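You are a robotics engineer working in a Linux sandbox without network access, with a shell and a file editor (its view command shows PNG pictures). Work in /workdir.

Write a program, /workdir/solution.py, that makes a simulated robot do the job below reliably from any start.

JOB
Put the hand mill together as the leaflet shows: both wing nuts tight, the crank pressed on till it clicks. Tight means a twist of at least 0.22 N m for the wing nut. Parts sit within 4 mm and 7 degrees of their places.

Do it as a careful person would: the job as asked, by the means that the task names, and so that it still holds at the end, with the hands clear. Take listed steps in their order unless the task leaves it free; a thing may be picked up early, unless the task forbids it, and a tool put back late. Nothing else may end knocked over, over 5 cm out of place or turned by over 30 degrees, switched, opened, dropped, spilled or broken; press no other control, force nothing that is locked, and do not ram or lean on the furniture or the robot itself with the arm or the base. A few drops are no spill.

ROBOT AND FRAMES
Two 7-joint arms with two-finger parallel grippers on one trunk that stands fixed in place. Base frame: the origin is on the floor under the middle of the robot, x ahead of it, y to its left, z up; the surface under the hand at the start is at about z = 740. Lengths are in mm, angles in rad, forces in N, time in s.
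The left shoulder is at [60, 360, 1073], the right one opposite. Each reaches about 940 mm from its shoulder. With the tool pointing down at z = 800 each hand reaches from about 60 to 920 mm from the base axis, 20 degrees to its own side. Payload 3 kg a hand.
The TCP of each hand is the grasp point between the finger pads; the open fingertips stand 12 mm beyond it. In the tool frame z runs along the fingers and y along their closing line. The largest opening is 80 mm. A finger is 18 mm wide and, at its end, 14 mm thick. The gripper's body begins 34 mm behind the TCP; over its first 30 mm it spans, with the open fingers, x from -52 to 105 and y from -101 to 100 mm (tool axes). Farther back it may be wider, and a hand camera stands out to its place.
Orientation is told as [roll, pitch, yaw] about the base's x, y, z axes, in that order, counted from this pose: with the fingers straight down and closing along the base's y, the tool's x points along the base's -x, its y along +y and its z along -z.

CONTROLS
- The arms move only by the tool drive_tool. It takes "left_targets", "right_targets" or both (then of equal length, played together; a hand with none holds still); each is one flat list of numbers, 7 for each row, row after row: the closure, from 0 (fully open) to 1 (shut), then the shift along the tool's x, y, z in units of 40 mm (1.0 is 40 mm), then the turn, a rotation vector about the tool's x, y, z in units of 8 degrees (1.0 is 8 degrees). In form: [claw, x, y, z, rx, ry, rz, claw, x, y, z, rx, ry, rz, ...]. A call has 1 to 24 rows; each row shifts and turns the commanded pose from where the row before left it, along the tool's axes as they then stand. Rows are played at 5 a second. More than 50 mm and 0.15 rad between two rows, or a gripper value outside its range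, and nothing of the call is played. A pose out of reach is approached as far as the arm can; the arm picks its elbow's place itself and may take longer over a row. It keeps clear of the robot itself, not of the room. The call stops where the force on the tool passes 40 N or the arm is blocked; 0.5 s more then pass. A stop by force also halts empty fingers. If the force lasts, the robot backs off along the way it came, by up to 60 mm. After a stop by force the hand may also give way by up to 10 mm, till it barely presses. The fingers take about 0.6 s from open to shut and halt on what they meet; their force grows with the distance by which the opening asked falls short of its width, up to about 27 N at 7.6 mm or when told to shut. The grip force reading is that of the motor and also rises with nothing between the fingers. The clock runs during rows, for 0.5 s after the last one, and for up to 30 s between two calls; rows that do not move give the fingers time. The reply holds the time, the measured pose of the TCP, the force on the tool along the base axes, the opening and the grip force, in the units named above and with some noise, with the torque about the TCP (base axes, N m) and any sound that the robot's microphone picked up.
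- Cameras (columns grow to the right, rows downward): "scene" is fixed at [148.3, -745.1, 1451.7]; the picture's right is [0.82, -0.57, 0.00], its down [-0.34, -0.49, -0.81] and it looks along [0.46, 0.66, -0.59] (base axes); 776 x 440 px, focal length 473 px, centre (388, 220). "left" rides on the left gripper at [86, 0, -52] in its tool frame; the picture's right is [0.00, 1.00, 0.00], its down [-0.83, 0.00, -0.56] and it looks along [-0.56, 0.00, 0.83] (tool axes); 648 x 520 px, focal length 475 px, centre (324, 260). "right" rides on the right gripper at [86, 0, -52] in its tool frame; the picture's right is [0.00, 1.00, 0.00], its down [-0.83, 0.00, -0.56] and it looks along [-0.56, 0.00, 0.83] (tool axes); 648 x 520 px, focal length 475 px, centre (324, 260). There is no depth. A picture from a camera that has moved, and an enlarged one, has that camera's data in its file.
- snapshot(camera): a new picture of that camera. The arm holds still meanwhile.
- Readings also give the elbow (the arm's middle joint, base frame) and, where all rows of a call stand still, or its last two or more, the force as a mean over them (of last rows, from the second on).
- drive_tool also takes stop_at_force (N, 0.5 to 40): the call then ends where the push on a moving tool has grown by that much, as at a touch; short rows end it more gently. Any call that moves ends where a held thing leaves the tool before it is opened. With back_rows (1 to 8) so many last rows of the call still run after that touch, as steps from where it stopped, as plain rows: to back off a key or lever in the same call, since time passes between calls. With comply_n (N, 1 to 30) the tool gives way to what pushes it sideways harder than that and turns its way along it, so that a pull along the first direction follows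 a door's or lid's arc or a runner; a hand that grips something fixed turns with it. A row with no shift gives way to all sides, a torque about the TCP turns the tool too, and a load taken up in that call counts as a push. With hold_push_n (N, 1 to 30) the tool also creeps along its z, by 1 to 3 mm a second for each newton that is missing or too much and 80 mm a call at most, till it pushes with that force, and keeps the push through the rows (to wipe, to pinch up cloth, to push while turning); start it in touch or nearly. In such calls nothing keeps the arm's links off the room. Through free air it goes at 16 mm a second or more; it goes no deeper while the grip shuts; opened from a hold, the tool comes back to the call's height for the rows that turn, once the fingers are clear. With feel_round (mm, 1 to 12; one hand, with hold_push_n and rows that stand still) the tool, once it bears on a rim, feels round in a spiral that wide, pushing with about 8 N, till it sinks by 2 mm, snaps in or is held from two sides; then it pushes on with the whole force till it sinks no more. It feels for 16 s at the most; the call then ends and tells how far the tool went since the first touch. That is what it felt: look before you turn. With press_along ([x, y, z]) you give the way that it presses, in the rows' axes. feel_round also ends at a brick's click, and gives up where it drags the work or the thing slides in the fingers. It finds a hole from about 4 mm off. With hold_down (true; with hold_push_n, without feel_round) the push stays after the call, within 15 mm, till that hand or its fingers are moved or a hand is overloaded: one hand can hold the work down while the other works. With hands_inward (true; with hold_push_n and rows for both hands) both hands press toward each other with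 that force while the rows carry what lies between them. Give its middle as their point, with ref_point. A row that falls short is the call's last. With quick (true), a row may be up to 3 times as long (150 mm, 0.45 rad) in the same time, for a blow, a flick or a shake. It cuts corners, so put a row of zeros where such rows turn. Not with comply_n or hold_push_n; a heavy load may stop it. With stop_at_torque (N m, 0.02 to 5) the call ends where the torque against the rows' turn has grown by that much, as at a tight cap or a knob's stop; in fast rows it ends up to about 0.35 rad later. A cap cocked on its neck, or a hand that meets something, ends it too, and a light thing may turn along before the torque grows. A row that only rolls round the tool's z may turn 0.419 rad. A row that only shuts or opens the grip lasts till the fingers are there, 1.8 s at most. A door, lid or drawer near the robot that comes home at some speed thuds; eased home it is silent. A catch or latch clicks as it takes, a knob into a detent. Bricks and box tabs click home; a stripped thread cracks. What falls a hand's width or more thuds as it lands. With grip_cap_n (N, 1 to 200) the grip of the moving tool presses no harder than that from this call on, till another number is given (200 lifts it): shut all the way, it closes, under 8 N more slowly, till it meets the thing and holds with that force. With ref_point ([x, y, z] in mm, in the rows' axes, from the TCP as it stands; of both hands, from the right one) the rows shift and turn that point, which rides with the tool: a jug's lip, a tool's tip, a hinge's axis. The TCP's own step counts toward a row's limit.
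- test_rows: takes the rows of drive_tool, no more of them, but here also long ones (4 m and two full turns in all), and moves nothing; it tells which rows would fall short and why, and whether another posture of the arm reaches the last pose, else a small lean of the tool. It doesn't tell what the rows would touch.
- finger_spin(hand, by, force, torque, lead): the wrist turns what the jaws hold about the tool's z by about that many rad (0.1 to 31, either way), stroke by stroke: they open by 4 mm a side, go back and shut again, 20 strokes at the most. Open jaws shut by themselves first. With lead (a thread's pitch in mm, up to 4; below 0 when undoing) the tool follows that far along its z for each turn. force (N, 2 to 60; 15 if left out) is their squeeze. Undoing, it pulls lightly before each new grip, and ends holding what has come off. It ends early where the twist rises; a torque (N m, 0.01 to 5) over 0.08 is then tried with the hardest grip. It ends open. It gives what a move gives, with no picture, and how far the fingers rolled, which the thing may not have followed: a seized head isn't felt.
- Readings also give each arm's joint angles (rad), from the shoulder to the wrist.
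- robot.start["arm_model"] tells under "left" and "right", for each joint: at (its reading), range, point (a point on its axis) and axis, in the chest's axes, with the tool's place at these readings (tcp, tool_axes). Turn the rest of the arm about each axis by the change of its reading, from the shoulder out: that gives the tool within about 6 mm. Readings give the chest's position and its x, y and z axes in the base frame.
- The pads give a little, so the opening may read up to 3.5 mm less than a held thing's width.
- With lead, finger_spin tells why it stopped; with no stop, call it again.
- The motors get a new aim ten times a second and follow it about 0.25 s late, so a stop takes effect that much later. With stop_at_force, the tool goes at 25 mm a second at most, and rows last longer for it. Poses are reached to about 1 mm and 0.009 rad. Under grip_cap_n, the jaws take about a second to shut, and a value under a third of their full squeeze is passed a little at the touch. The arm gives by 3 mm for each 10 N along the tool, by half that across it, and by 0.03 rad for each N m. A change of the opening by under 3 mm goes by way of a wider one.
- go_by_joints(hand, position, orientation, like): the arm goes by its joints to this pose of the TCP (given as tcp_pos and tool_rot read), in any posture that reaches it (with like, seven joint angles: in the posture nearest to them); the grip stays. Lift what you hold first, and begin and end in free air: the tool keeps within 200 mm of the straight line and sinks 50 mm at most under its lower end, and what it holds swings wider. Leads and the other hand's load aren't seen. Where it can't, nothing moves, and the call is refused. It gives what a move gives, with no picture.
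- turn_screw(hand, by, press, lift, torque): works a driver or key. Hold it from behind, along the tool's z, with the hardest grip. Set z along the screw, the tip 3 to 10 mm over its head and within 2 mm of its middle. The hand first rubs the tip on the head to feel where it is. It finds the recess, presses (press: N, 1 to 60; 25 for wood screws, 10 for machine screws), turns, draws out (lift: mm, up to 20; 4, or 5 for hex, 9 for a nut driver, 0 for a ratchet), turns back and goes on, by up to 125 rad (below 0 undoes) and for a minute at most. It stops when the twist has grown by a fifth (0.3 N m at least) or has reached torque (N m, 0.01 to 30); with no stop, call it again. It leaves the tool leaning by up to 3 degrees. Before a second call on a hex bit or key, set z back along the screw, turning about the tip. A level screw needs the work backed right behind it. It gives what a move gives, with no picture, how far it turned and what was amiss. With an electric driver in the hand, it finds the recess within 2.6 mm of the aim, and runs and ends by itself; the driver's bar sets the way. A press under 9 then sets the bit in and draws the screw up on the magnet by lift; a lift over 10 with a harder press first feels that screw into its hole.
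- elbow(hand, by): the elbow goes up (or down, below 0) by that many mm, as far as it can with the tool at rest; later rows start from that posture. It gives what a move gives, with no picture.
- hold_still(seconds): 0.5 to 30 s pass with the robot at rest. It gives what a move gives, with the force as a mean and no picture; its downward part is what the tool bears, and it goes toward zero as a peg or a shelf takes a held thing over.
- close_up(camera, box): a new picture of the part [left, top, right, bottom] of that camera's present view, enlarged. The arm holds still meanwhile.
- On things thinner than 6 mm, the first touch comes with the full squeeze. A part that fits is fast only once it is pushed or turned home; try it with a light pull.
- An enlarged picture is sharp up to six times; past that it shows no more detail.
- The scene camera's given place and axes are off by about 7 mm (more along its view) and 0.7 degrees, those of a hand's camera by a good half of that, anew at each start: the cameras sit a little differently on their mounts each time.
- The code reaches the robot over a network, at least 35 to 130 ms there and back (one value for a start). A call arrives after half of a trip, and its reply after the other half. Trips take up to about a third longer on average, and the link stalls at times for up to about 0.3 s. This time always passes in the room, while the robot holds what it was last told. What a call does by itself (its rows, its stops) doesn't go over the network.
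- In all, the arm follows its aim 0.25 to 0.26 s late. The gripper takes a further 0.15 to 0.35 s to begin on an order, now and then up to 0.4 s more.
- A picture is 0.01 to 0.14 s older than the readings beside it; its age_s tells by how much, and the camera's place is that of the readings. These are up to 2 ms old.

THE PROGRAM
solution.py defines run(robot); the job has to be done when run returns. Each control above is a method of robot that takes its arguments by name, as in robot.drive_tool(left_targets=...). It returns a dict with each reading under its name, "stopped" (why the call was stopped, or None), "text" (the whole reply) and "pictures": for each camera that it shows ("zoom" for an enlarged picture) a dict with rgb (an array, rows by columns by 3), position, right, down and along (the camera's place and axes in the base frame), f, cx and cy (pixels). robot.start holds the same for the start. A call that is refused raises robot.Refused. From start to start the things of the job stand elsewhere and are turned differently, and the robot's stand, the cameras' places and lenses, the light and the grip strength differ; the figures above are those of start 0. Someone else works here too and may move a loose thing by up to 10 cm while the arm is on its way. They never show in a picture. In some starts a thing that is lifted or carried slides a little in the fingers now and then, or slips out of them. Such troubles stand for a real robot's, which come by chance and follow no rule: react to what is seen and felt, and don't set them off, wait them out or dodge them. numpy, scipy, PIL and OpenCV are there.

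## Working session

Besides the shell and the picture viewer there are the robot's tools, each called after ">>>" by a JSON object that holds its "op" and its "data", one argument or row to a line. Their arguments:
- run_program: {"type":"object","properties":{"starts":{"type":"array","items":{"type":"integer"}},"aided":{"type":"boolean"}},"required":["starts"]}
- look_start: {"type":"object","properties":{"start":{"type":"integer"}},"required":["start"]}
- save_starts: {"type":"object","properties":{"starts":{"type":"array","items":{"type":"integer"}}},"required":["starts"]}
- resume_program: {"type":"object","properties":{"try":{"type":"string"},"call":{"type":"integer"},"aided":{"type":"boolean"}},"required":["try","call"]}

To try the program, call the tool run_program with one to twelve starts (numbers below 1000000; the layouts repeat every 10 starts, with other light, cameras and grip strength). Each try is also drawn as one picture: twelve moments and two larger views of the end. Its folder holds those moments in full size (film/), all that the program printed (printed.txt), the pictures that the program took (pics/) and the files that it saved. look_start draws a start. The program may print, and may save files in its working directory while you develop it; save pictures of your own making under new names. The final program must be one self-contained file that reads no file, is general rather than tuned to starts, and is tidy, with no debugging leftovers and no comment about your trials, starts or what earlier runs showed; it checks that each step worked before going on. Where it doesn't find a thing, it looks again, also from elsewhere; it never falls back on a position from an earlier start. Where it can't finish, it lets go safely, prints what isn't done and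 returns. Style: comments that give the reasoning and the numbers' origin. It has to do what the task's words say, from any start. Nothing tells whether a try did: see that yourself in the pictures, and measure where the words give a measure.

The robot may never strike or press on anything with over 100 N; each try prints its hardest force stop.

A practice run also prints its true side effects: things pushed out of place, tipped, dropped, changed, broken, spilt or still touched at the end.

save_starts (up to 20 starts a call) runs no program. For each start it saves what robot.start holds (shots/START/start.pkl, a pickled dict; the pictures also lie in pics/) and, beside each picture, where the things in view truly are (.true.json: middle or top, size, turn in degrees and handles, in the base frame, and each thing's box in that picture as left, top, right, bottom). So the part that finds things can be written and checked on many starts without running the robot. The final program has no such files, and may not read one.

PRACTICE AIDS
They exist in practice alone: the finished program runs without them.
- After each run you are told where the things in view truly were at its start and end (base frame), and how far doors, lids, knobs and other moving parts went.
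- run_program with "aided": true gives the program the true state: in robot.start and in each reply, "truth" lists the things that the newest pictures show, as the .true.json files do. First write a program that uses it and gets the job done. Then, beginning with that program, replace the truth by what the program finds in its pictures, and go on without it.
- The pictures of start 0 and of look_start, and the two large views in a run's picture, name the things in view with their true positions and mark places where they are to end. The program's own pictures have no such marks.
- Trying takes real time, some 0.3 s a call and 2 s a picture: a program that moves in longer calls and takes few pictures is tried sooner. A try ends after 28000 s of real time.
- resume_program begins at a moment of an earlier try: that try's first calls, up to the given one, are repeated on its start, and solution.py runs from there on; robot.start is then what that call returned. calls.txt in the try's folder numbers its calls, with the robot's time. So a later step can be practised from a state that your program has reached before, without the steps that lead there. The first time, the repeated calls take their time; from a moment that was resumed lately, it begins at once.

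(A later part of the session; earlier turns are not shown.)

```bash
cd /workdir; cat src/40_vision.py src/50_room.py
```

```text
# ----------------------------------------------------------------------------
# Seeing: things are found by their silhouettes in colour, then measured by their edges.
# ----------------------------------------------------------------------------
CAMERA = pose((86, 0, -52), axes_from((-0.5614, 0, 0.8276), Y))  # a hand's camera in its tool frame
CAMERA_DIP = 0.975  # of its view below the level, when the fingers point down


class Camera:
    """What is learnt about a hand's camera: how it really sits, and the table's colour in it."""

    def __init__(self, picture):
        self.f, self.size = picture["f"], vec(*picture["rgb"].shape[1::-1])
        self.mount = np.eye(4)
        self.table_colour = None

    def box_round(self, tool, point, radius):
        """The part of the picture that shows a ball round a point, for an enlargement."""
        q = apply(inverse(tool @ CAMERA @ self.mount), point)
        half = self.size / 2 * np.clip(2 * radius * self.f / q[2] / self.size[1], 1 / 6, 1)
        middle = np.clip(q[:2] / q[2] * self.f + self.size / 2, half, self.size - half)
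        return [int(n) for n in (*middle - half, *middle + half)]


def viewpoint(target, heading, dip, reach):
    """The tool's pose whose camera looks at target from reach mm away."""
    axes = turn(Z * heading) @ turn(Y * (dip - CAMERA_DIP)) @ FINGERS_DOWN
    return pose(target - axes @ (CAMERA[:3, 3] + reach * CAMERA[:3, 2]), axes)


def ramp(value, low, high):
    return np.clip((value - low) / (high - low), 0, 1)


class View:
    def __init__(self, picture, camera, blinds):
        axes = np.column_stack([picture[name] for name in ("right", "down", "along")])
        self.given = squared_up(pose(picture["position"], axes))
        self.camera, self.blinds = camera, blinds  # blinds: the hands, which hide things
        self.jitter = np.eye(4)  # the arm's reading is off by a few tenths of a mm in each posture
        self.f, self.centre = picture["f"], vec(picture["cx"], picture["cy"]) - 0.5
        # In logarithms a shadow or a colour cast is a mere offset.
        self.log = cv2.GaussianBlur(np.log(np.asarray(picture["rgb"], np.float32) + 10), (0, 0), 0.8)
        self.size = vec(*self.log.shape[1::-1])

    @property
    def pose(self):
        return self.given @ self.camera.mount @ self.jitter

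    def project(self, points):
        q = apply(inverse(self.pose), points)
        return q[..., :2] / np.maximum(q[..., 2:], 1) * self.f + self.centre

    def on_level(self, pixels, z):
        T = self.pose
        pixels = np.asarray(pixels, float)
        rays = np.concatenate([(pixels - self.centre) / self.f, np.ones_like(pixels[..., :1])], -1) @ T[:3, :3].T
        return T[:3, 3] + rays * (z - T[2, 3]) / np.minimum(rays[..., 2:], -1e-6)

    def inside(self, pixels, border=0):
        return np.all((pixels >= border) & (pixels <= self.size - 1 - border), -1)

    def lumps(self, thing):
        return [(colour, self.project(apply(thing.pose, corners))) for colour, corners in thing.shape.lumps]

    def covered(self, things, grow=5):
        """The pixels on these things or on a hand."""
        mask = np.zeros(self.log.shape[:2], np.uint8)
        for thing in [*things, *self.blinds]:
            for (_, corners), (_, pixels) in zip(thing.shape.lumps, self.lumps(thing)):
                if apply(inverse(self.pose) @ thing.pose, corners)[:, 2].min() > 10:
                    fill(mask, pixels)
        return cv2.dilate(mask, np.ones((grow, grow), np.uint8)) > 0

    def colours(self):
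        """For each colour a map from 0 to 1.  The table is the yardstick: against it steel and
        paper are 0.3 to 0.5 less warm, the bridge 0.8 redder, brass 0.6 and light wood 0.15 yellower."""
        red, green, blue = np.moveaxis(self.log, 2, 0)
        tones = np.dstack([red - green, green - blue, (red + green + blue) / 3])
        if self.camera.table_colour is None:
            ahead = self.on_level(np.dstack(np.indices(red.shape)[::-1]), TABLE_GUESS)
            self.camera.table_colour = np.median(tones[in_work_area(ahead) & ~self.covered([])], 0)
        warm, yellow, light = np.moveaxis(tones - self.camera.table_colour, 2, 0)
        plain = ramp(warm, 0.4, 0.25)
        return {"grey": ramp(-warm - yellow, 0.08, 0.2), "red": 1 - plain,
                "brass": ramp(yellow, 0.22, 0.36) * plain,
                "wood": ramp(yellow + 0.15 * light, 0.07, 0.16) * plain}

    def edge_points(self, thing, others):
        """The thing's edges that are in sight: places, pixels, normals in the picture."""
        eye = self.pose[:3, 3]
        spacing = max(thing.shape.size / 70, 3 * norm(thing.middle - eye) / self.f)
        places, tangents, outs = thing.shape.outline(apply(inverse(thing.pose), eye), spacing)
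        # Lifted a little off their own surface, so that it does not hide them.
        lifted, tangents = apply(thing.pose, places + 0.25 * outs), tangents @ thing.pose[:3, :3].T
        places = apply(thing.pose, places)
        pixels = self.project(places)
        seen = self.inside(pixels, 5)
        for other in [thing, *others, *self.blinds]:
            back = inverse(other.pose)
            seen[seen] = ~other.shape.hides(apply(back, lifted[seen]), apply(back, eye))
        along = unit(self.project(places + 0.01 * tangents) - pixels)
        return places[seen], pixels[seen], along[seen] @ [[0, -1], [1, 0]]

    def steps(self, pixels, normals, reach):
        """The four strongest colour steps along each normal: offsets in pixels, and weights."""
        offsets = np.arange(-reach - 2, reach + 3, dtype=np.float32)
        profile = 0
        for aside in (-3, -1.5, 0, 1.5, 3):
            where = (pixels + aside * normals @ [[0, 1], [-1, 0]])[:, None] + normals[:, None] * offsets[:, None]
            profile = profile + cv2.remap(self.log, where.astype(np.float32), None, cv2.INTER_LINEAR,
                                          borderMode=cv2.BORDER_REPLICATE) / 5
        slope = (profile[:, 2:] - profile[:, :-2]) / 2
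        grey = slope.mean(2)
        # A change of hue counts more than one of brightness, which a shadow makes too.
        strength = np.sqrt(grey ** 2 + 6 * ((slope - grey[..., None]) ** 2).sum(2))
        before, here, after = strength[:, :-2], strength[:, 1:-1], strength[:, 2:]
        peak = np.where((here > before) & (here >= after), here, 0)
        fraction = 0.5 * (before - after) / np.minimum(before - 2 * here + after, -1e-9)
        best = np.argsort(-peak, 1)[:, :4]
        peak = np.take_along_axis(peak, best, 1)
        return (np.take_along_axis(offsets[2:-2] + np.clip(fraction, -0.5, 0.5), best, 1),
                peak ** 2 / (peak ** 2 + 0.035 ** 2))


def fill(mask, pixels):
    cv2.fillConvexPoly(mask, cv2.convexHull(np.round(pixels * 8).astype(np.int32)), 1, shift=3)


# Where things can stand: between the table's near edge and its far one, and within the arms' reach.
TABLE_GUESS = 740


def in_work_area(points):
    return (points[..., 0] > 470) & (points[..., 0] < 1120) & (np.abs(points[..., 1]) < 720)


class Silhouettes:
    """Matches the silhouettes of a shape against the colours of a view, shrunk to a handy size."""

    def __init__(self, view, thing, known, table):
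        self.view, self.thing = view, thing
        span = thing.shape.size * view.f / norm(view.on_level(view.centre, table) - view.pose[:3, 3])
        self.scale = min(1.0, 70 / span)
        self.span = span
        free = ~view.covered(known)
        self.pad = int(3 * span * self.scale) + 80
        # +1 on the colour, -1 off it, 0 where something hides the table or the picture ends.
        self.maps = {colour: np.pad(cv2.resize(((2 * view.colours[colour] - 1) * free).astype(np.float32), None,
                                               fx=self.scale, fy=self.scale, interpolation=cv2.INTER_AREA), self.pad)
                     for colour in {colour for colour, _ in thing.shape.lumps}}

    def match(self, T, reach):
        """Slides the silhouette of pose T by up to reach pixels.  Returns the best score, from 1
        (its colours inside and none of them round it) down, and the pose for it."""
        thing = self.thing.at(T)
        lumps = [(colour, (pixels + 0.5) * self.scale - 0.5 + self.pad) for colour, pixels in self.view.lumps(thing)]
        every = np.vstack([pixels for _, pixels in lumps])
        low, high = np.floor(every.min(0)).astype(int) - 4, np.ceil(every.max(0)).astype(int) + 5
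        reach = int(reach * self.scale) + 1
        if low.min() < reach or np.any(high + reach > next(iter(self.maps.values())).shape[::-1]):
            return -1.0, T
        masks = {colour: np.zeros((high - low)[::-1], np.uint8) for colour in self.maps}
        for colour, pixels in lumps:
            fill(masks[colour], pixels - low)
        layers = sum(masks.values())
        scores = 0
        for colour, mask in masks.items():
            inner = (mask > 0) & (layers == 1)
            ring = (cv2.dilate(mask, np.ones((7, 7), np.uint8)) > 0) & (layers == 0)
            kernel = (inner - ring * inner.sum() / max(ring.sum(), 1)) / (2 * max((layers == 1).sum(), 1))
            window = self.maps[colour][low[1] - reach:high[1] + reach, low[0] - reach:high[0] + reach]
            scores = scores + cv2.matchTemplate(window, kernel.astype(np.float32), cv2.TM_CCORR)
        _, score, _, where = cv2.minMaxLoc(scores)
        middle = thing.middle
        moved = self.view.on_level(self.view.project(middle) + (vec(*where) - reach) / self.scale, middle[2])
        return score, shifted(T, moved - middle)

    def search(self, rests, table):
        """The best poses in each part of the picture that has some of the colour, best first."""
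        cell = max(60, 0.6 * self.span)
        found = []
        main = self.maps[self.thing.shape.lumps[0][0]]
        for pixel in itertools.product(*(np.arange(cell / 2, end + cell / 2, cell) for end in self.view.size)):
            (u0, v0), (u1, v1) = (((vec(*pixel) + s * 0.7 * cell) * self.scale + self.pad).astype(int) for s in (-1, 1))
            if (main[v0:v1, u0:u1] > 0).sum() < 0.012 * (self.span * self.scale) ** 2:
                continue
            for rest, period in rests:
                middle = apply(rest, self.thing.shape.middle)
                spot = self.view.on_level(pixel, table + middle[2])
                if in_work_area(spot):
                    tries = [self.match(pose(spot, turn(Z * yaw)) @ shifted(rest, -middle), cell / 2)
                             for yaw in np.arange(0, period, np.pi / 12)]
                    found += sorted(tries, key=lambda pair: -pair[0])[:2]
        found = [self.polish(T) for score, T in sorted(found, key=lambda pair: -pair[0])[:12] if score > 0.2]
        return [T for _, T in sorted(found, key=lambda pair: -pair[0])]

    def polish(self, T):
        """Tries finer turns at the place where the silhouette was found."""
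        middle = apply(T, self.thing.shape.middle)
        return max((self.match(pose(middle, turn(Z * yaw)) @ shifted(T, -middle), 0.15 * self.span)
                    for yaw in np.linspace(-0.2, 0.2, 9)), key=lambda pair: pair[0])


class Loose:
    """A thing whose pose is to be fitted: it may shift and turn along the axes of frame, by about slack."""

    def __init__(self, thing, frame, slack):
        self.thing, self.frame, self.slack = thing, frame, slack


HELD_STILL = [1e-3] * 3 + [1e-5] * 3
JITTER = [0.3] * 3 + [0.0007] * 3
MOUNT = [4] * 3 + [0.01] * 3  # the cameras' given places are off by this much


def fit(views, loose, scales, others=(), cameras=()):
    """Moves the loose things, and the mounts of these cameras, till their edges lie on the colour
    steps in the views.  Each edge point is drawn to the steps within about scale mm, and the
    scale is narrowed round by round.  Returns for each thing the share of its edges that was met."""
    slack = np.concatenate([item.slack for item in loose] + [JITTER] * len(views) + [MOUNT] * len(cameras))
    total = np.zeros(len(slack))
    things = [item.thing for item in loose]
    for view in views:
        view.jitter = np.eye(4)
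    for scale in scales:
        rows, offsets, weights, owners, widths = [], [], [], [], []
        for (v, view), (t, item) in itertools.product(enumerate(views), enumerate(loose)):
            places, pixels, normals = view.edge_points(item.thing, [o for o in (*things, *others) if o is not item.thing])
            if len(places) < 4:
                continue
            q = apply(inverse(view.pose), places)
            pixel_mm = q[:, 2] / view.f
            width = np.maximum(scale, 0.6 * pixel_mm)
            offset, weight = view.steps(pixels, normals, int(3 * np.median(width / pixel_mm)) + 2)
            # How far an edge moves along its normal, in mm at its depth, as its place moves.
            slope = np.column_stack([normals, -(normals * q[:, :2]).sum(1) / q[:, 2]])
            local = slope @ view.pose[:3, :3].T @ item.frame[:3, :3]
            row = np.zeros((len(places), len(slack) // 6, 6))
            row[:, t] = np.hstack([local, np.cross(apply(inverse(item.frame), places), local)])
            row[:, len(loose) + v] = -np.hstack([slope, np.cross(q, slope)])
            if view.camera in cameras:
                row[:, len(loose) + len(views) + cameras.index(view.camera)] = row[:, len(loose) + v]
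            rows.append(row.reshape(len(places), -1))
            offsets.append(offset * pixel_mm[:, None])
            weights.append(weight)
            widths.append(width)
            owners.append(np.full(len(places), t))
        if not rows:
            return [0.0] * len(loose)
        rows, offsets, weights, owners, widths = map(np.concatenate, (rows, offsets, weights, owners, widths))
        change = np.zeros(len(slack))
        for _ in range(8):
            share = weights * np.exp(-0.5 * ((offsets - (rows @ change)[:, None]) / widths[:, None]) ** 2)
            share /= share.sum(1, keepdims=True) + 0.15  # the rest stands for "none of these"
            # Neighbouring points err alike, so each counts less than its own scatter would allow.
            trust = share / (0.4 + widths[:, None]) ** 2
            change = np.linalg.solve(rows.T @ (rows * trust.sum(1)[:, None]) + np.diag(slack ** -2.0),
                                     rows.T @ (trust * offsets).sum(1) - total / slack ** 2)
        total += change
        changes = iter(nudge(six) for six in change.reshape(-1, 6))
        for item in loose:
            item.thing.pose = squared_up(item.frame @ next(changes) @ inverse(item.frame) @ item.thing.pose)
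        for view in views:
            view.jitter = view.jitter @ next(changes)
        for camera in cameras:
            camera.mount = camera.mount @ next(changes)
    return [float(share[owners == t].sum() / max((owners == t).sum(), 20)) for t in range(len(loose))]


# ----------------------------------------------------------------------------
# Keeping clear.
# ----------------------------------------------------------------------------
CLEAR = 3  # the least gap round a hand that grips; seeing and moving each err by about 1 mm


class Room:
    """The table and the things that a hand, and what it carries, must keep clear of."""

    def __init__(self, things, table):
        self.points = np.vstack([np.zeros((0, 3)), *(apply(thing.pose, thing.shape.skin) for thing in things)])
        self.tree = cKDTree(self.points)
        self.table = table

    def gap(self, tool, opening):
        boxes = hand_boxes(opening)
        near = apply(inverse(tool), self.points[self.tree.query_ball_point(backed(tool, 110)[:3, 3], 200)])
        beyond = np.maximum(np.maximum(boxes[:, :1] - near, near - boxes[:, 1:]), 0)
        return min(np.sqrt((beyond ** 2).sum(2).min(initial=1e4)), self.height(tool, opening))

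    def height(self, tool, opening):
        """Of the hand over the table.  The pads count 2.5 mm more: for flat things they have to come closer."""
        heights = tool[2, 3] - self.table + (hand_boxes(opening) * tool[2, :3]).min(1).sum(1)
        heights[[0, 2]] += 2.5
        return heights.min()

    def off_the_table(self, tool, opening):
        """The tool's pose, raised if need be till the hand is just clear of the table."""
        return shifted(tool, Z * max(CLEAR + 0.2 - self.height(tool, opening), 0))

    def gap_of(self, thing, T):
        """The gap between a thing at pose T and the other things."""
        return min(self.tree.query(apply(T, thing.shape.skin), distance_upper_bound=100)[0].min(), 100)

    def gap_of_forearm(self, arm, tool):
        """The arm is 60 mm in radius; where it puts its elbow shifts the wrist by some 25 more."""
        middles = arm.forearm(tool)
        return min(self.tree.query(middles)[0].min(), middles[:, 2].min() - self.table) - 85

    def gap_of_arm(self, arm, tool):
        gap = min(self.gap(tool, arm.opening), self.gap_of_forearm(arm, tool))
        if arm.held:
            T = tool @ arm.hold
            gap = min(gap, self.gap_of(arm.held, T), arm.held.at(T).bottom - self.table + 10)
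        return gap

    def routes(self, arm, goal):
        """Ways to a goal, the best first: out along the fingers, up, across, down and in.
        Coming within 25 mm of something counts as a detour, and within 6 rules a way out,
        except at its two ends, where the hand may have to pass through a narrow place."""
        start = arm.tool
        narrow = min(CLEAR, self.gap_of_arm(arm, start), self.gap_of_arm(arm, goal)) - 1
        ways = [[goal]]
        for out, into, rise in itertools.product((0, 40, 100), (0, 100), (0, 50, 100, 170, 250)):
            a, b = backed(start, out), backed(goal, into)
            level = max(a[2, 3], b[2, 3]) + rise
            ways.append([a, shifted(a, Z * (level - a[2, 3])), shifted(b, Z * (level - b[2, 3])), b, goal])
        waiting = []
        for length, way in sorted(((sum(map(distance, [start, *way], way)), way) for way in ways), key=first):
            while waiting and waiting[0][0] <= length:
                yield waiting.pop(0)[1]
            poses, cost = [], length
            for tool in arm.path(way, 12):
                gap, at_an_end = self.gap_of_arm(arm, tool), min(distance(tool, start), distance(tool, goal)) < 80
                if gap < (narrow if at_an_end else 6) or arm.stretch(tool) > REACH + 1:
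                    break
                cost += 0.3 * max(25 - gap, 0) ** 2
                # Near things each step is a row; in free air three of them are, which is 180 mm a second.
                if gap < 40 or len(poses) < 2 or not fits_a_row(poses[-2], tool):
                    poses.append(tool)
                else:
                    poses[-1] = tool
            else:
                waiting = sorted([*waiting, (cost, poses)], key=first)
        yield from (poses for _, poses in waiting)


def first(items):
    return items[0]


def fits_a_row(A, B):
    return distance(A, B) < 37 and turn_between(A, B) < 0.13
```

```bash
cd /workdir; cat src/60_bench.py
```

```text
# ----------------------------------------------------------------------------
# The bench: what is known of the things on it, and how they are found, picked up and put down.
# ----------------------------------------------------------------------------
SEEN = 0.55  # share of its edges that must be met; a thing that is there has 0.65 to 0.9
# How far a fit may move a thing on the table: along x, y, z and about them.
IN_PLACE, LEVEL, ASKEW = [2, 2, 0.4, 0.002, 0.002, 0.3], [20, 20, 0.7, 0.02, 0.02, 0.3], [20, 20, 5, 0.2, 0.2, 0.3]
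# The scales of a fit.  The coarse ones reach farther, but can be drawn to a neighbouring edge.
COARSE, FINE = (4, 2.5, 1.5, 1, 0.6), (1.5, 1.2, 1, 0.8, 0.6)


def tilts(thing):
    """Poses of a thing as it would lean with one side or another raised."""
    middle = thing.middle
    poses = [pose(middle, turn(0.3 * way)) @ shifted(thing.pose, -middle) for way in (X, Y, -X, -Y)]
    return [shifted(T, Z * (thing.bottom - thing.at(T).bottom)) for T in poses]


class Bench:
    def __init__(self, robot):
        self.robot = robot
        readings = dict(robot.start)
        self.arms = {side: Arm(robot, side, readings) for side in ("left", "right")}
        self.table = TABLE_GUESS
        # The mill is screwed down with its studs to the left; the leaflet leans back, facing the robot.
        self.mill = Thing("mill", mill_shape(), resting(AXIS_HEIGHT, turn(-Z * 0.4), 0.8))
        self.leaflet = Thing("leaflet", leaflet_shape(), resting(0, turn(-Z * 0.6), 1.2))
        self.block = Thing("block", Shape("wood").box((-35, -35, 0), (35, 35, 20)), resting(0, period=np.pi / 2))
        self.rack = Thing("rack", Shape("wood").box((-53, -18, -47), (56, 84, -25)))  # in the eared plate's frame
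        self.parts = [Auger(), EaredPlate(), HubbedPlate(), Bridge(), WingNut(-1), WingNut(1), Crank(), Hopper()]

    def other(self, arm):
        return self.arms["right" if arm.side == "left" else "left"]

    def known(self, *but):
        things = self.mill, self.leaflet, self.block, self.rack, *self.parts
        return [thing for thing in things if thing.pose is not None and thing not in but]

    def hand(self, arm, fingers_only=False):
        return Thing("hand", hand_shape(arm.opening, fingers_only)).at(arm.tool)

    def room(self, arm, *but):
        return Room([*self.known(arm.held, *but), self.hand(self.other(arm))], self.table)

    def home(self, part, offset=0.0, roll=0.0):
        """A part's place on the mill, or a place that far out along its axis."""
        return rolled(self.mill.pose @ part.home @ pose(Y * offset), roll)

    # -- Moving ---------------------------------------------------------------
    def try_travel(self, arm, goal, then=()):
        """Goes to the goal if a clear way to it, and the poses after it, are in reach."""
        room = self.room(arm)
        if room.gap_of_arm(arm, goal) > 2:
            for poses in itertools.islice(room.routes(arm, goal), 3):
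                if arm.reaches([*poses, *then] or [goal]):
                    if not arm.follow(poses):
                        raise Setback(f"the {arm.side} arm was stopped on its way")
                    return True
        return False

    def travel(self, arm, goal):
        if not self.try_travel(arm, goal):
            self.park(self.other(arm))
            self.park(arm)
            if not self.try_travel(arm, goal):
                raise Setback(f"the {arm.side} arm has no clear way")

    def park(self, arm):
        """High over its own side of the table, in the middle of its reach."""
        return self.try_travel(arm, pose((560, 520 * arm.sign, self.table + 340), FINGERS_DOWN))

    # -- Looking --------------------------------------------------------------
    def view(self, arm, picture):
        return View(picture, arm.camera, [self.hand(arm, fingers_only=True), self.hand(self.other(arm))])

    def look(self, arm, point=None, radius=None):
        """A new view, enlarged round a point if one is given."""
        if point is None:
            return self.view(arm, self.robot.snapshot(camera=arm.side)["pictures"][arm.side])
        reply = self.robot.close_up(camera=arm.side, box=arm.camera.box_round(arm.tool, point, radius))
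        return self.view(arm, reply["pictures"]["zoom"])

    def looks(self, arm, viewpoints):
        """The views from those of the viewpoints that the arm can get to."""
        for tool in viewpoints:
            if self.try_travel(arm, tool):
                yield self.look(arm)

    def overviews(self, arm, near=None):
        """Viewpoints from four sides of a place, and then over the whole table, nearest first."""
        if near is not None:
            for heading, dip in ((0, 1.15), (-1.5, 0.85), (1.2, 0.85), (-2.8, 1.0)):
                yield viewpoint(vec(*near[:2], self.table), heading * arm.sign, dip, 400)
        spots = [vec(x, y * arm.sign, self.table) for x in (640, 860) for y in (-150, 100, 350, 570)]
        near = vec(700, 250 * arm.sign, self.table) if near is None else near
        for spot in sorted(spots, key=lambda spot: norm(spot - near)):
            yield viewpoint(spot, 0, 1.1, 480)

    def rate(self, view, thing, T, slack, scales=COARSE):
        """Fits a thing to one view, beginning at pose T.  Returns a score and the pose: silhouette
        and edges each add about 0.75 on the right thing and under 0.55 on a wrong one."""
        found = thing.at(T)
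        share, = fit([view], [Loose(found, pose(found.middle), slack)], scales, self.known(thing))
        return share + self.silhouettes(view, thing).match(found.pose, 0)[0], found.pose

    def silhouettes(self, view, thing):
        return Silhouettes(view, thing, self.known(thing, self.rack), self.table)

    def sight(self, view, thing, search=True):
        """Looks for a thing in a view, first where it was, and notes its pose if it is there."""
        best = 0, None
        if thing.pose is not None:
            best = max((self.rate(view, thing, thing.pose, IN_PLACE, scales) for scales in (COARSE, FINE)), key=first)
        if search and best[0] < 1.3:
            guesses = self.silhouettes(view, thing).search(thing.rests, self.table)[:4]
            best = max([best, *(self.rate(view, thing, T, LEVEL) for T in guesses)], key=first)
        if best[0] > 1.15:
            thing.pose = best[1]
        return best[0] > 1.15

    def hints(self, view, part):
        """The likeliest poses in a view of a part that may have fallen and lie anyhow."""
        guesses = self.silhouettes(view, part).search((*part.rests, *part.falls), self.table)
        guesses += [tilted for T in guesses[:2] for tilted in tilts(part.at(T))]
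        fits = sorted((self.rate(view, part, T, ASKEW) for T in guesses), key=first, reverse=True)
        return [T for score, T in fits[:3] if score > 0.9]

    def examine(self, arm, view, part):
        """Follows up a hint from two more sides, since one view tells little of how a part leans."""
        views, guesses = [view], self.hints(view, part)
        if not guesses:
            return False
        middle = part.at(guesses[0]).middle
        sides = (viewpoint(middle, heading * arm.sign, 0.85, 300) for heading in (-1.4, 0.2, -2.6, 1.2, -0.6))
        for view in itertools.islice(self.looks(arm, sides), 2):
            views.append(view)
            guesses += self.hints(view, part)
        if self.best_fit(part, guesses, pose(middle), [10] * 3 + [0.2] * 3, views) > SEEN:
            # Among the rack's slots edges can be met by chance, but not in the right colour.
            if max(self.silhouettes(view, part).match(part.pose, 2)[0] for view in views) < 0.4:
                part.pose = None
        return part.pose is not None

    def find(self, arm, part):
        strayed = part.last_seen is not None
        for looker in (arm, self.other(arm)):
            if not looker.held:
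                looker.jaws(80)
                for view in self.looks(looker, self.overviews(looker, part.last_seen.middle if strayed else None)):
                    if self.examine(looker, view, part) if strayed else self.sight(view, part):
                        return
                self.park(looker)
        raise Setback(f"the {part.name} is not to be seen")

    def feel_mills_height(self, arm):
        """Touches the rim of the mill's neck with the fingertips; returns how far it is from where it seemed."""
        def tool(height):
            return self.mill.pose @ pose((-20, NECK_Y, NECK_TOP + 12 + height), hand_axes(ORIGIN, arm.easy_yaw))

        arm.jaws(0)
        self.travel(arm, tool(12))
        arm.settle(tool(8), near=1)
        touched = not arm.move(tool(-8), step=2, stop_at_force=3)
        height = arm.tool[2, 3] - tool(0)[2, 3]
        arm.move(tool(30), step=8)
        arm.jaws(80)
        if not touched:
            raise Setback("the mill is not where it seemed")
        return height

    def find_mill(self, views):
        """Finds the mill, and learns from it how the cameras sit: seen from several sides, it can
        only be in one place.  Its height, which views from above tell least well, is felt."""
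        more = (self.looks(arm, self.overviews(arm)) for arm in self.arms.values())
        if not any(self.sight(view, self.mill) for view in itertools.chain(views, *more)):
            raise Setback("the mill is not to be seen")
        views, middle = [], apply(self.mill.pose, (0, -25, 0))

        def refit(height_slack):
            loose = Loose(self.mill, self.mill.pose, [15, 15, height_slack, 0.002, 0.002, 0.1])
            return fit(views, [loose], (6, 4, 2.5, 1.5, 1, 0.6), cameras=[arm.camera for arm in self.arms.values()])[0]

        for arm in (self.arms["right"], self.arms["left"]):
            self.park(self.other(arm))
            sides = (0.4, 0.5, 270), (-0.7, 0.9, 240), (-1.6, 0.55, 300), (-2.0, 0.75, 240), (-2.8, 0.8, 250)
            for view in self.looks(arm, (viewpoint(middle, heading * arm.sign, *rest) for heading, *rest in sides)):
                views.append(view)
                refit(6)
        self.mill.pose = shifted(self.mill.pose, Z * self.feel_mills_height(arm))
        if len(views) < 6 or refit(0.01) < SEEN:
            raise Setback("the mill could not be measured")
        self.table = self.mill.pose[2, 3] - AXIS_HEIGHT

    def survey(self):
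        """Finds everything round the mill; the unmistakable things first, as they hide the others."""
        auger, eared, hubbed, bridge, *nuts, crank, hopper = self.parts
        for side, wanted in (("right", [self.leaflet, hopper, crank, self.block]),
                             ("left", [hubbed, eared, auger, bridge, *nuts])):
            arm = self.arms[side]
            self.park(self.other(arm))
            spots = [apply(self.mill.pose, (x, y * arm.sign, -AXIS_HEIGHT))
                     for x, y in ((130, 260), (40, 150), (60, 400))]
            viewpoints = [viewpoint(spot, 0, 1.0, 490) for spot in spots]
            if side == "right":
                viewpoints.insert(0, viewpoint(apply(self.mill.pose, (330, -100, -60)), 0, 0.8, 560))
            for view in self.looks(arm, viewpoints):
                wanted = [thing for thing in wanted if not self.sight(view, thing)]
                if not wanted:
                    break
            for part in self.parts:
                if part in wanted:
                    self.find(arm, part)
        self.rack.pose = eared.pose

    def best_fit(self, part, guesses, frame, slack, views):
        """Fits a part from each guess and keeps the best; returns the share of its edges that was met.
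        The mill is fitted along, held still: that takes out what is left of the cameras' errors."""
        fits = []
        for guess in guesses:
            loose = [Loose(part.at(guess), frame, slack), Loose(self.mill.at(self.mill.pose), self.mill.pose, HELD_STILL)]
            share, _ = fit(views, loose, (3, 2, 1.3, 0.8, 0.5, 0.4), self.known(part, self.mill))
            fits.append((share, loose[0].thing.pose))
        share, T = max(fits, key=first)
        if share > SEEN:
            part.pose = T
        return share

    def measure(self, arm, views):
        """Measures how the held part sits in the fingers; False if it cannot be made out.
        It can swing between the pads, and slide down or out by more than one fit makes up."""
        part, slack = arm.held, [3, 1, 3, 0.05, 0.15, 0.05]
        before = part.pose
        share = self.best_fit(part, [before], arm.tool, slack, views)
        if share < 0.78 or distance(part.pose, before) > 3:
            slid = [shifted(before, by * way) for by in (6, 12, 18) for way in (-Z, arm.tool[:3, 2])]
            share = self.best_fit(part, [part.pose, *slid], arm.tool, slack, views)
        arm.hold = inverse(arm.tool) @ part.pose
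        return share > SEEN

    # -- Picking up and putting down --------------------------------------------
    def holds(self, arm, part, room, to_mount, count=20):
        """The best clear ways to grip a part where it lies, as (cost, grip, the part's pose for it)."""
        ways, clear = [], []
        for grip, T in part.ways_to_grip(to_mount):
            if (T @ grip.pose)[2, 2] < -0.1:
                change = turn_between(T, self.home(part, 0, grip.roll)) if to_mount else 0
                ways.append((grip.cost + arm.strain(T @ grip.pose) + 0.6 * change, grip, T))
        for cost, grip, T in sorted(ways, key=first):
            tool = room.off_the_table(T @ grip.pose, grip.opening)
            passed = [*(backed(tool, by) for by in np.linspace(0, part.hover, 4)), part.lifted(tool)]
            if distance(tool, T @ grip.pose) > 5.5 or max(map(arm.stretch, passed)) > REACH:
                continue
            gaps = (min(room.gap(there, grip.opening), room.gap_of_forearm(arm, there)) for there in passed)
            gaps = list(itertools.takewhile(lambda gap: gap > CLEAR, gaps))
            if len(gaps) == len(passed):
                clear.append((cost - min(*gaps, 20) / 15, grip, T))
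                if len(clear) == count:
                    break
        return sorted(clear, key=first)

    def hover(self, arm, part, to_mount):
        """Brings the open hand over a part and makes sure that it still lies there.  Returns the
        grip, or None if there is no way to grip it."""
        for _ in range(4):
            sure = False
            if part.pose is None:
                self.find(arm, part)
                # Found again where it was missed, it is merely hard to make out from over the grip.
                sure = part.last_seen is not None and norm(part.middle - part.last_seen.middle) < 4
            for _, grip, T in self.holds(arm, part, self.room(arm, part), to_mount):
                if abs(arm.opening - grip.opening) > 2:
                    arm.jaws(grip.opening)
                if self.try_travel(arm, backed(T @ grip.pose, part.hover), then=[T @ grip.pose]):
                    break
            else:
                return None
            part.pose = T
            if not (sure or self.sight(self.look(arm), part, search=False)):
                part.lost()
            elif distance(part.pose @ grip.pose, T @ grip.pose) < 8 and turn_between(T, part.pose) < 0.25:
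                return grip
        raise Setback(f"the {part.name} keeps being elsewhere")

    def pick(self, arm, part, to_mount):
        """Picks a part up; False if there is no way to grip it."""
        self.put_back(arm)
        grip = self.hover(arm, part, to_mount)
        if not grip:
            return False
        tool = self.room(arm).off_the_table(part.pose @ grip.pose, grip.opening)
        arm.move(backed(tool, part.hover - 5), backed(tool, 35), step=12)
        arm.settle(backed(tool, 35), near=0.7)
        if arm.move(tool, step=5, stop_at_force=5):
            arm.settle(tool)
        if distance(arm.tool, tool) < 3 and arm.shut():
            if abs(arm.opening - grip.width) < 2.5 or (not to_mount and arm.opening > EMPTY):
                arm.held, arm.grip, arm.hold = part, grip, inverse(arm.tool) @ part.pose
                part.taken_from = part.pose
                if arm.move(part.lifted(tool), step=5, stop_at_force=15):
                    return True
                arm.move(tool, step=5, stop_at_force=10)
        self.let_go(arm, grip.opening)
        part.lost()
        raise Setback(f"the fingers did not get hold of the {part.name}")

    def let_go(self, arm, opening):
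        arm.held = None
        arm.jaws(min(opening, 80))
        arm.move(backed(arm.tool, 50), step=8)

    def cost_of_pick(self, arm, part, room):
        """A part that can only be moved needs a further pick, which counts 10."""
        for extra, to_mount in ((0, True), (10, False)):
            for cost, _, _ in self.holds(arm, part, room, to_mount, count=3):
                return cost + extra
        return 20

    def free_places(self, arm, part):
        """Poses for the held part on bare table, best first: with room round them, and turned so
        that the part is easily picked up for mounting."""
        room, own, grip = self.room(arm), self.arms[part.side], arm.grip
        lying = part.at(part.to_set_down(arm.hold, part.taken_from))
        centred = shifted(lying.pose, -vec(*lying.middle[:2], lying.bottom))
        spots = [apply(self.mill.pose, (x, y * own.sign - 60, -AXIS_HEIGHT))
                 for x, y in itertools.product(range(-40, 161, 40), range(230, 500, 40))]
        spots.sort(key=lambda spot: norm(spot - part.middle) - 10 * room.gap_of(part, pose(spot) @ centred))
        places = []
        for (rank, spot), yaw in itertools.product(enumerate(spots[:10]), np.arange(-4, 4) * np.pi / 4):
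            there = part.at(pose(spot, turn(Z * yaw)) @ centred)
            tool = room.off_the_table(arm.carrying(there.pose), grip.opening)
            if min(room.gap_of(part, there.pose) - 10, room.gap(tool, grip.opening)) > CLEAR and not self.in_cranks_way(there):
                next_pick = self.cost_of_pick(own, part.at(part.settled(there.pose)), room)
                places.append((rank / 5 + abs(yaw) / 2 + arm.strain(tool) + next_pick, there.pose))
        return [T for _, T in sorted(places, key=first)]

    def put_down(self, arm, places):
        """Sets the held part down at the first of these poses that it can be brought to."""
        part, leeway, room = arm.held, 6, self.room(arm)
        for T in places[:20]:
            tool = room.off_the_table(arm.carrying(T), arm.opening)
            if self.try_travel(arm, shifted(tool, Z * 35), then=[tool]):
                self.measure(arm, [self.look(arm)])
                if distance(room.off_the_table(arm.carrying(T), arm.opening), arm.carrying(T)) < 4:
                    tool = arm.carrying(T)
                if arm.move(shifted(tool, Z * 26), step=5, stop_at_force=4):
                    arm.settle(shifted(tool, Z * 26), near=0.6)
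                    arm.move(room.off_the_table(shifted(tool, -Z * 4), arm.opening), step=3, stop_at_force=3)
                if part.bottom < part.at(T).bottom + leeway:
                    self.let_go(arm, arm.grip.opening)
                    part.pose = part.settled(shifted(T, (part.middle - part.at(T).middle) * (1, 1, 0)))
                    return
                # Something may lie there.  An early touch at a second place too means that the part hangs low.
                arm.move(shifted(arm.tool, Z * 25), step=8)
                leeway = 40
        raise Setback(f"there is no place to put the {part.name} down")

    def put_back(self, arm):
        if arm.held:
            part = arm.held
            self.put_down(arm, [part.taken_from] * (part.last_seen is None) + self.free_places(arm, part))

    def set_aside(self, part):
        """Moves a part to a free place; if a neighbour keeps the hand from it, that one is moved."""
        own = self.arms[part.side]
        for arm in (own, self.other(own)):
            self.park(self.other(arm))
            if self.pick(arm, part, to_mount=False):
                self.measure(arm, [self.look(arm)])
                return self.put_down(arm, self.free_places(arm, part))
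            for neighbour in self.known(part):
                if (neighbour in self.parts[3:] and not neighbour.on_mill and distance(neighbour.pose, part.pose) < 250
                        and self.holds(arm, part, self.room(arm, part, neighbour), False)
                        and self.pick(arm, neighbour, to_mount=False)):
                    self.put_down(arm, self.free_places(arm, neighbour))
                    raise Setback(f"the {neighbour.name} lay too close to the {part.name}")
        raise Setback(f"the {part.name} lies where it cannot be gripped")
```

```bash
cd /workdir; cat src/70_job.py; cat mk.sh nutdrops.py
```

```text
# ----------------------------------------------------------------------------
# The job.
# ----------------------------------------------------------------------------
TRIES = 15
TIGHT = 0.32  # N m; 0.22 is asked for, and the rest is margin for the reading's noise
# Where to try next, across the axis, if a part is stopped at its entry; its holes have 0.5 mm of play.
FEELS = [(0, 0), (0, 0), (0.8, 0), (-0.8, 0), (0, 0.8), (0, -0.8), (1.2, 1.2), (-1.2, -1.2), (1.2, -1.2), (-1.2, 1.2)]


class Job(Bench):
    def watch(self, part):
        """Brings the other hand's camera to where it sees the part go on."""
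        observer = self.other(self.arms[part.side])
        target, heading, dip, reach = part.watch
        goal = viewpoint(apply(self.mill.pose, target), heading, dip, reach)
        if distance(observer.tool, goal) > 5:
            self.put_back(observer)
            observer.jaws(80)
            self.travel(observer, goal)

    def both_views(self, arm, part):
        """From the side of each hand; one view alone tells little about the depth along it."""
        return [self.look(arm), self.look(self.other(arm), part.middle, part.shape.size / 2 + 35)]

    def offset(self, part):
        """How far out along its axis a part is from its home, and how far off that axis (mm, rad)."""
        T = inverse(self.home(part)) @ part.pose
        return T[1, 3], norm(T[[0, 2], 3]), angle_between(T[:3, 1], Y)

    def inspect(self, arm, part):
        """Measures a part that has been let go on the mill."""
        self.watch(part)
        guesses = [self.home(part, self.offset(part)[0]) @ seat for seat in part.seats]
        share = self.best_fit(part, guesses, guesses[0], [1, 4, 1, 0.03, 0.2, 0.03], self.both_views(arm, part))
        if share < part.seen or self.offset(part)[0] < -4.5:  # it cannot be that much deeper than its home
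            part.lost()
            raise Setback(f"the {part.name} is not on the mill")

    def slide_on(self, arm, part):
        """Brings the held part along its axis onto the mill, to where it can be let go."""
        def tool(offset, aside=(0, 0)):
            return arm.carrying(self.home(part, offset, arm.grip.roll) @ pose((aside[0], 0, aside[1])))

        self.travel(arm, tool(part.entry + 16))
        self.watch(part)
        for aside in FEELS:
            for standoff in (10, 5, 5):
                if not self.measure(arm, self.both_views(arm, part)):
                    raise Setback(f"the {part.name} cannot be made out in the fingers")
                offset, off_axis, tilt = self.offset(part)
                if part.entry + 1 < offset < part.entry + 11 and off_axis < 1 and tilt < 0.02:
                    break
                arm.move(tool(part.entry + standoff), step=5, stop_at_force=part.force)
                arm.settle(tool(part.entry + standoff))
            if self.offset(part)[2] > 0.08:
                self.put_back(arm)
                raise Setback(f"the {part.name} sat too askew in the fingers to be lined up")
            arm.settle(tool(part.entry + 2.5, aside), near=0.25)
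            arm.heard = ""
            arm.move(tool(part.release, aside), step=4, stop_at_force=part.force)
            if self.offset(part)[0] < part.release + part.leeway:
                return
            arm.move(tool(part.entry + 6), step=4)
        raise Setback(f"the {part.name} does not go on")

    def push_home(self, arm, part):
        """Pushes a part on with the fingertips.  The hand leans by 30 degrees, so that their
        edge leads, 14 mm ahead of the TCP and 6 mm under it."""
        back, height, opening = part.push
        upright = self.home(part)

        def tool(offset):
            return upright @ pose((0, offset + back + 13.8, height + 6), axes_from(leaning(np.pi / 6), Y))

        arm.jaws(opening)
        for force in (10, 15, 20):
            start = tool(self.offset(part)[0] + 10)
            self.travel(arm, start)
            arm.settle(start, near=0.7)
            arm.move(tool(-5), step=4, stop_at_force=force)
            offset = (arm.tool - tool(0))[:3, 3] @ upright[:3, 1]
            part.pose = self.home(part, max(offset, 0))
            arm.move(tool(offset + 15), step=8)
            if offset < 2:
                break
        arm.move(backed(arm.tool, 40), step=12)

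    def turn_nut(self, arm, nut, angle, **options):
        """Turns the hand about the stud; an angle above 0 is clockwise."""
        seat = self.home(nut)
        riding = inverse(seat) @ arm.tool
        angles = np.linspace(0, angle, int(np.ceil(abs(angle) / 0.135)) + 1)[1:]
        return arm.follow([rolled(seat, -a) @ riding for a in angles], **options)

    def nut_roll(self, nut, way):
        """How far a direction is turned clockwise about the stud from straight up."""
        x, _, z = self.home(nut)[:3, :3].T @ way
        return 1.2 + wrap(np.arctan2(-x, z) - 1.2)

    def grip_nut(self, arm, nut, offset, roll):
        """Turns the open hand, well off the bridge, till the wings are between the fingers, and grips the hub."""
        def tool(roll, back):
            return backed(self.home(nut, offset, -roll) @ nut.grips[0].pose, back)

        now = self.nut_roll(nut, arm.tool[:3, 0])
        arm.move(tool(now, 14), step=8)
        arm.follow([tool(angle, 14) for angle in np.linspace(now, roll, int(abs(roll - now) / 0.13) + 2)[1:]])
        nut.pose = self.home(nut, offset, -roll)
        arm.move(tool(roll, 2), step=5, stop_at_force=6)
        arm.settle(tool(roll, 2), near=0.5)
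        arm.jaws(0)
        if abs(arm.opening - nut.grips[0].width) > 3:
            self.let_go(arm, nut.span)
            raise Setback("the wing nut is not between the fingers")

    def tighten(self, arm, nut):
        """Half a turn at a time: then the wings are between the fingers again for the next grip."""
        axis, grip = self.home(nut)[:3, 1], nut.grips[0]

        def roll():
            return self.nut_roll(nut, arm.tool[:3, 0])

        if not arm.held:
            self.let_go(arm, nut.span)
            self.travel(arm, backed(self.home(nut) @ grip.pose, 55))
            self.inspect(arm, nut)
            self.grip_nut(arm, nut, self.offset(nut)[0], self.nut_roll(nut, nut.pose[:3, 2]) % np.pi)
        offset = min(self.offset(nut)[0], nut.thread)
        arm.held = None  # the stud holds it from here on
        for _ in range(22):
            seated = not self.turn_nut(arm, nut, max(np.pi - max(roll() - 0.3, 0), 0.1),
                                       hold_push_n=4, stop_at_torque=0.12)
            offset = 0 if seated and offset < 2 else max(offset - 0.5, 0)
            while seated and roll() < 3.7:
                self.turn_nut(arm, nut, 0.08)
                if arm.reading("torque") @ axis > TIGHT - 0.05 and arm.twist(axis) > TIGHT:
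                    return self.let_go(arm, nut.span)
            arm.jaws(nut.span)
            # On a seated nut the hub slips till the wings lie against the fingers' edges, 0.5 rad behind.
            self.grip_nut(arm, nut, offset, roll() - np.pi - 0.3 * seated)
        self.let_go(arm, nut.span)
        raise Setback("the wing nut does not get tight")

    def crank_arcs(self, crank, grip, room):
        """The tool's clear ways round from the crank's level position till it hangs.  The handle
        turns between the pads; only at the end the hand leans along, away from where the handle is headed."""
        level = self.home(crank, 0, grip.roll)
        down = np.pi / 2 * np.sign(level[2, 2])
        for whole, short in itertools.product((down, -3 * down), (0, 0.4)):
            angles = np.linspace(0, whole - short * np.sign(whole), int(abs(whole) / 0.08))
            poses = []
            for angle in angles[1:]:
                lean = np.sign(whole) * max(0.45 - abs(angles[-1] - angle) / 2, 0)
                handle = apply(rolled(level, angle), (95, 0, 0)) - apply(rolled(level, lean), (95, 0, 0))
                poses.append((shifted(rolled(level, lean) @ grip.pose, handle), rolled(level, angle)))
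            if all(min(room.gap(tool, grip.opening), room.gap_of(crank, T)) > 8 for tool, T in poses):
                yield [tool for tool, _ in poses]

    def in_cranks_way(self, thing):
        crank = self.parts[6]
        if crank.done or thing.name == "crank":
            return False
        return not any(self.crank_arcs(crank, crank.grips[1], Room([thing], self.table)))

    def caught(self, arm, crank):
        """Tries the crank's catch with a light pull.  That also draws back the auger, which has
        given way by its end play."""
        way = self.home(crank)[:3, 1]
        for _ in range(12):
            arm.move(shifted(arm.tool, way * 1.5))
            if arm.force() @ way < -3:
                arm.move(shifted(arm.tool, -way * 1))
                return True
        return False

    def finish_crank(self, arm, crank):
        if not (re.search("snap|click", arm.heard) and self.caught(arm, crank)):
            arm.move(arm.carrying(self.home(crank, crank.entry + 10, arm.grip.roll)), step=4, stop_at_force=crank.force)
            crank.on_mill = False
            raise Setback("the crank did not click")
        # Let go as it is, it would swing; so it is led down in a light grip.
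        room = Room(self.known(self.mill, *(part for part in self.parts if part.on_mill)), self.table)
        start = inverse(self.home(crank, 0, arm.grip.roll) @ arm.grip.pose) @ arm.tool
        arm.held = None
        for poses in self.crank_arcs(crank, arm.grip, room):
            poses = [tool @ start for tool in poses]
            if arm.reaches(poses):
                arm.jaws(0, grip_cap_n=GENTLE)
                arm.follow(poses)
                break
        arm.jaws(arm.grip.width + crank.slack, grip_cap_n=200)
        self.let_go(arm, arm.grip.width + crank.slack)
        crank.pose = self.home(crank, 0, np.pi / 2)

    def look_on_mill(self, arm, part):
        """A part that slipped when it was lined up with its place may have stayed on the mill."""
        offset, off_axis, _ = self.offset(part.last_seen)
        if off_axis < 25 and offset < part.entry + 80 * isinstance(part, Hopper):
            part.pose = self.home(part, min(offset, part.entry - 4))
            self.let_go(arm, arm.grip.opening)
            with contextlib.suppress(Setback):
                self.inspect(arm, part)
                part.on_mill = not isinstance(part, Hopper) or self.is_home(part)

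    def is_home(self, part):
        offset, off_axis, tilt = self.offset(part)
        return np.hypot(offset, off_axis) < 3.5 and tilt < 0.1

    def fetch(self, arm, part):
        """Picks a part up for mounting.  If it lies badly for that, it is moved or stood up first."""
        for _ in range(4):
            if self.pick(arm, part, to_mount=True):
                return
            self.set_aside(part)
        raise Setback(f"the {part.name} does not come to lie so that it can be mounted")

    def mount(self, part):
        arm = self.arms[part.side]
        if part.pose is None:
            self.look_on_mill(arm, part)
        if not part.on_mill:
            if not (arm.held is part and arm.grip.roll is not None):
                self.fetch(arm, part)
            self.slide_on(arm, part)
            part.on_mill = True
        if isinstance(part, WingNut):
            self.tighten(arm, part)
        elif isinstance(part, Crank) and arm.held:
            self.finish_crank(arm, part)
        elif arm.held:
            self.let_go(arm, arm.grip.width + part.slack)
        if part.push:
            self.push_home(arm, part)
        self.inspect(arm, part)
        if not self.is_home(part):
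            part.on_mill = not isinstance(part, Hopper)  # the others can be pushed on; this one is lifted off again
            raise Setback(f"the {part.name} is not home")
        part.done = True

    def in_the_way(self, part):
        """Whether a part could not be gripped any more once the parts before it are on the mill."""
        before = self.parts[:self.parts.index(part)]
        things = [*self.known(part, *before), *(other.at(self.home(other, 0, np.pi / 2 * isinstance(other, Crank)))
                                                for other in before)]
        return not self.holds(self.arms[part.side], part, Room(things, self.table), True) or self.in_cranks_way(part)

    def make_room(self, part):
        if part.pose is None:
            self.find(self.arms[part.side], part)
        if self.arms[part.side].held is part or self.in_the_way(part):
            self.set_aside(part)

    def persist(self, step, *what):
        """Tries a step again and again; after two tries with the same grip, from a new one."""
        for tries in range(TRIES):
            try:
                if tries and tries % 2 == 0:
                    for arm in self.arms.values():
                        if not (arm.held and arm.held.on_mill):
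                            self.put_back(arm)
                            self.park(arm)
                return step(*what)
            except Setback as setback:
                if tries == TRIES - 1:
                    raise
                print(f"Trying again: {setback}.")

    def assemble(self):
        first_views = [self.view(self.arms[side], self.robot.start["pictures"][side]) for side in ("right", "left")]
        self.persist(self.find_mill, first_views)
        self.persist(self.survey)
        for part in self.parts[3:]:
            self.persist(self.make_room, part)
        *inner, near_nut, far_nut, crank, hopper = self.parts
        # The second nut draws the bridge on, so the first is tried again after it.
        for part in (*inner, near_nut, far_nut, near_nut, crank, hopper):
            self.persist(self.mount, part)

    def clear_hands(self):
        """Takes the hands away.  What is still held is left on the mill, put on a free place or,
        failing that, lowered onto what lies under it."""
        for arm in self.arms.values():
            with contextlib.suppress(Setback, self.robot.Refused):
                if arm.held and not arm.held.on_mill:
                    self.put_back(arm)
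            with contextlib.suppress(Setback, self.robot.Refused):
                if arm.held and not arm.held.on_mill:
                    arm.move(shifted(arm.tool, Z * (self.table - arm.held.bottom - 3)), step=4, stop_at_force=3)
                if arm.held:
                    self.let_go(arm, arm.grip.width + arm.held.slack)
            with contextlib.suppress(Setback, self.robot.Refused):
                self.park(arm)


def run(robot):
    job = Job(robot)
    try:
        job.assemble()
    except (Setback, robot.Refused) as setback:
        print(f"Stopped: {setback}.")
    job.clear_hands()
    missing = [part.name for part in job.parts if not part.done]
    print("Not done: " + ", ".join(missing) if missing else "Done: the mill is put together.")
cd /workdir; if [ "$1" = final ]; then cat src/*.py > solution.py; else cat src/*.py dbg.py $1 > solution.py; fi; python3 -c "exec(open('solution.py').read())"


# dev: the test itself opens the fingers on the nuts again and again, to practise the recovery
_getattr = _Robot.__getattr__
def _ga(self, name):
    call = _getattr(self, name)
    if name != 'drive_tool': return call
    def drive(**k):
        j = _S['job']; rng = _S.setdefault('rng', np.random.default_rng(int(self.start['pictures']['left']['rgb'].sum())))
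        key = 'left_targets' if 'left_targets' in k else 'right_targets'; arm = j.arms[key[:-8]]
        if isinstance(arm.held, WingNut) and _S.get('drop') is not None:
            n = len(k[key]) // 7
            if n > 3 and _S['drop'] < n - 7:
                r = call(**{**k, key: k[key][:7 * max(int(_S['drop']), 1)]}); _S['drop'] = None
                c = 1 - min(r[arm.side + '_opening'] + 10, 80) / 80
                rows = k[key][-7:]; call(**{key: [c, *rows[1:]] * 4 + [c, 0, 0, 0, 0, 0, 0] * 2})
                r = call(**{key: [1, 0, 0, 0, 0, 0, 0]})
                print(_t(), 'LET SLIP', arm.held.name, r[arm.side + '_tcp_pos'], r[arm.side + '_opening'])
                return r
            _S['drop'] -= n * (n > 3)
        return call(**k)
    return drive
_Robot.__getattr__ = _ga
def _take(self, nut):
    arm = self.arms['left']
    self.fetch(arm, nut)
def _assemble(self):
    self.persist(self.find_mill, [self.view(self.arms[side], self.robot.start["pictures"][side]) for side in ("right", "left")])
    self.persist(self.survey)
    for part in self.parts[3:]: self.persist(self.make_room, part)
    for part in self.parts[:4]: self.persist(self.mount, part)
    global TRIES
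    TRIES = 6
    nuts = self.parts[4:6]; arm = self.arms['left']; rng = _S['rng']; n = 0
    for k in range(DROPS + 1):
        if not nuts: break
        nut = nuts[0]; t0 = arm.readings['time_s']
        try: self.persist(self._take, nut)
        except Setback as e:
            print(_t(), '#### UNRECOVERED', e); nuts.remove(nut); continue
        print(_t(), '#### in hub grip after %.0f s' % (arm.readings['time_s'] - t0))
        try:
            if k >= DROPS or _time.time() - _S['t0'] > LIMIT: self.put_back(arm); break
            _S['drop'] = None if rng.random() < AT_MILL else rng.uniform(8, 20)
            self.travel(arm, arm.carrying(self.home(nut, nut.entry + rng.uniform(8, 16), rng.uniform(-1.5, 0)) @ pose((rng.uniform(-10, 10), 0, 0), turn(Z * rng.uniform(-.15, .15)))))
            _S['drop'] = None
            arm.held = None; arm.jaws(26); arm.follow([arm.tool] * 3); print(_t(), 'LET SLIP', nut.middle); nut.lost()
            self.let_go(arm, 30)
        except Setback as e: print('dev:', e)
Job._take = _take; Job.assemble = _assemble
```

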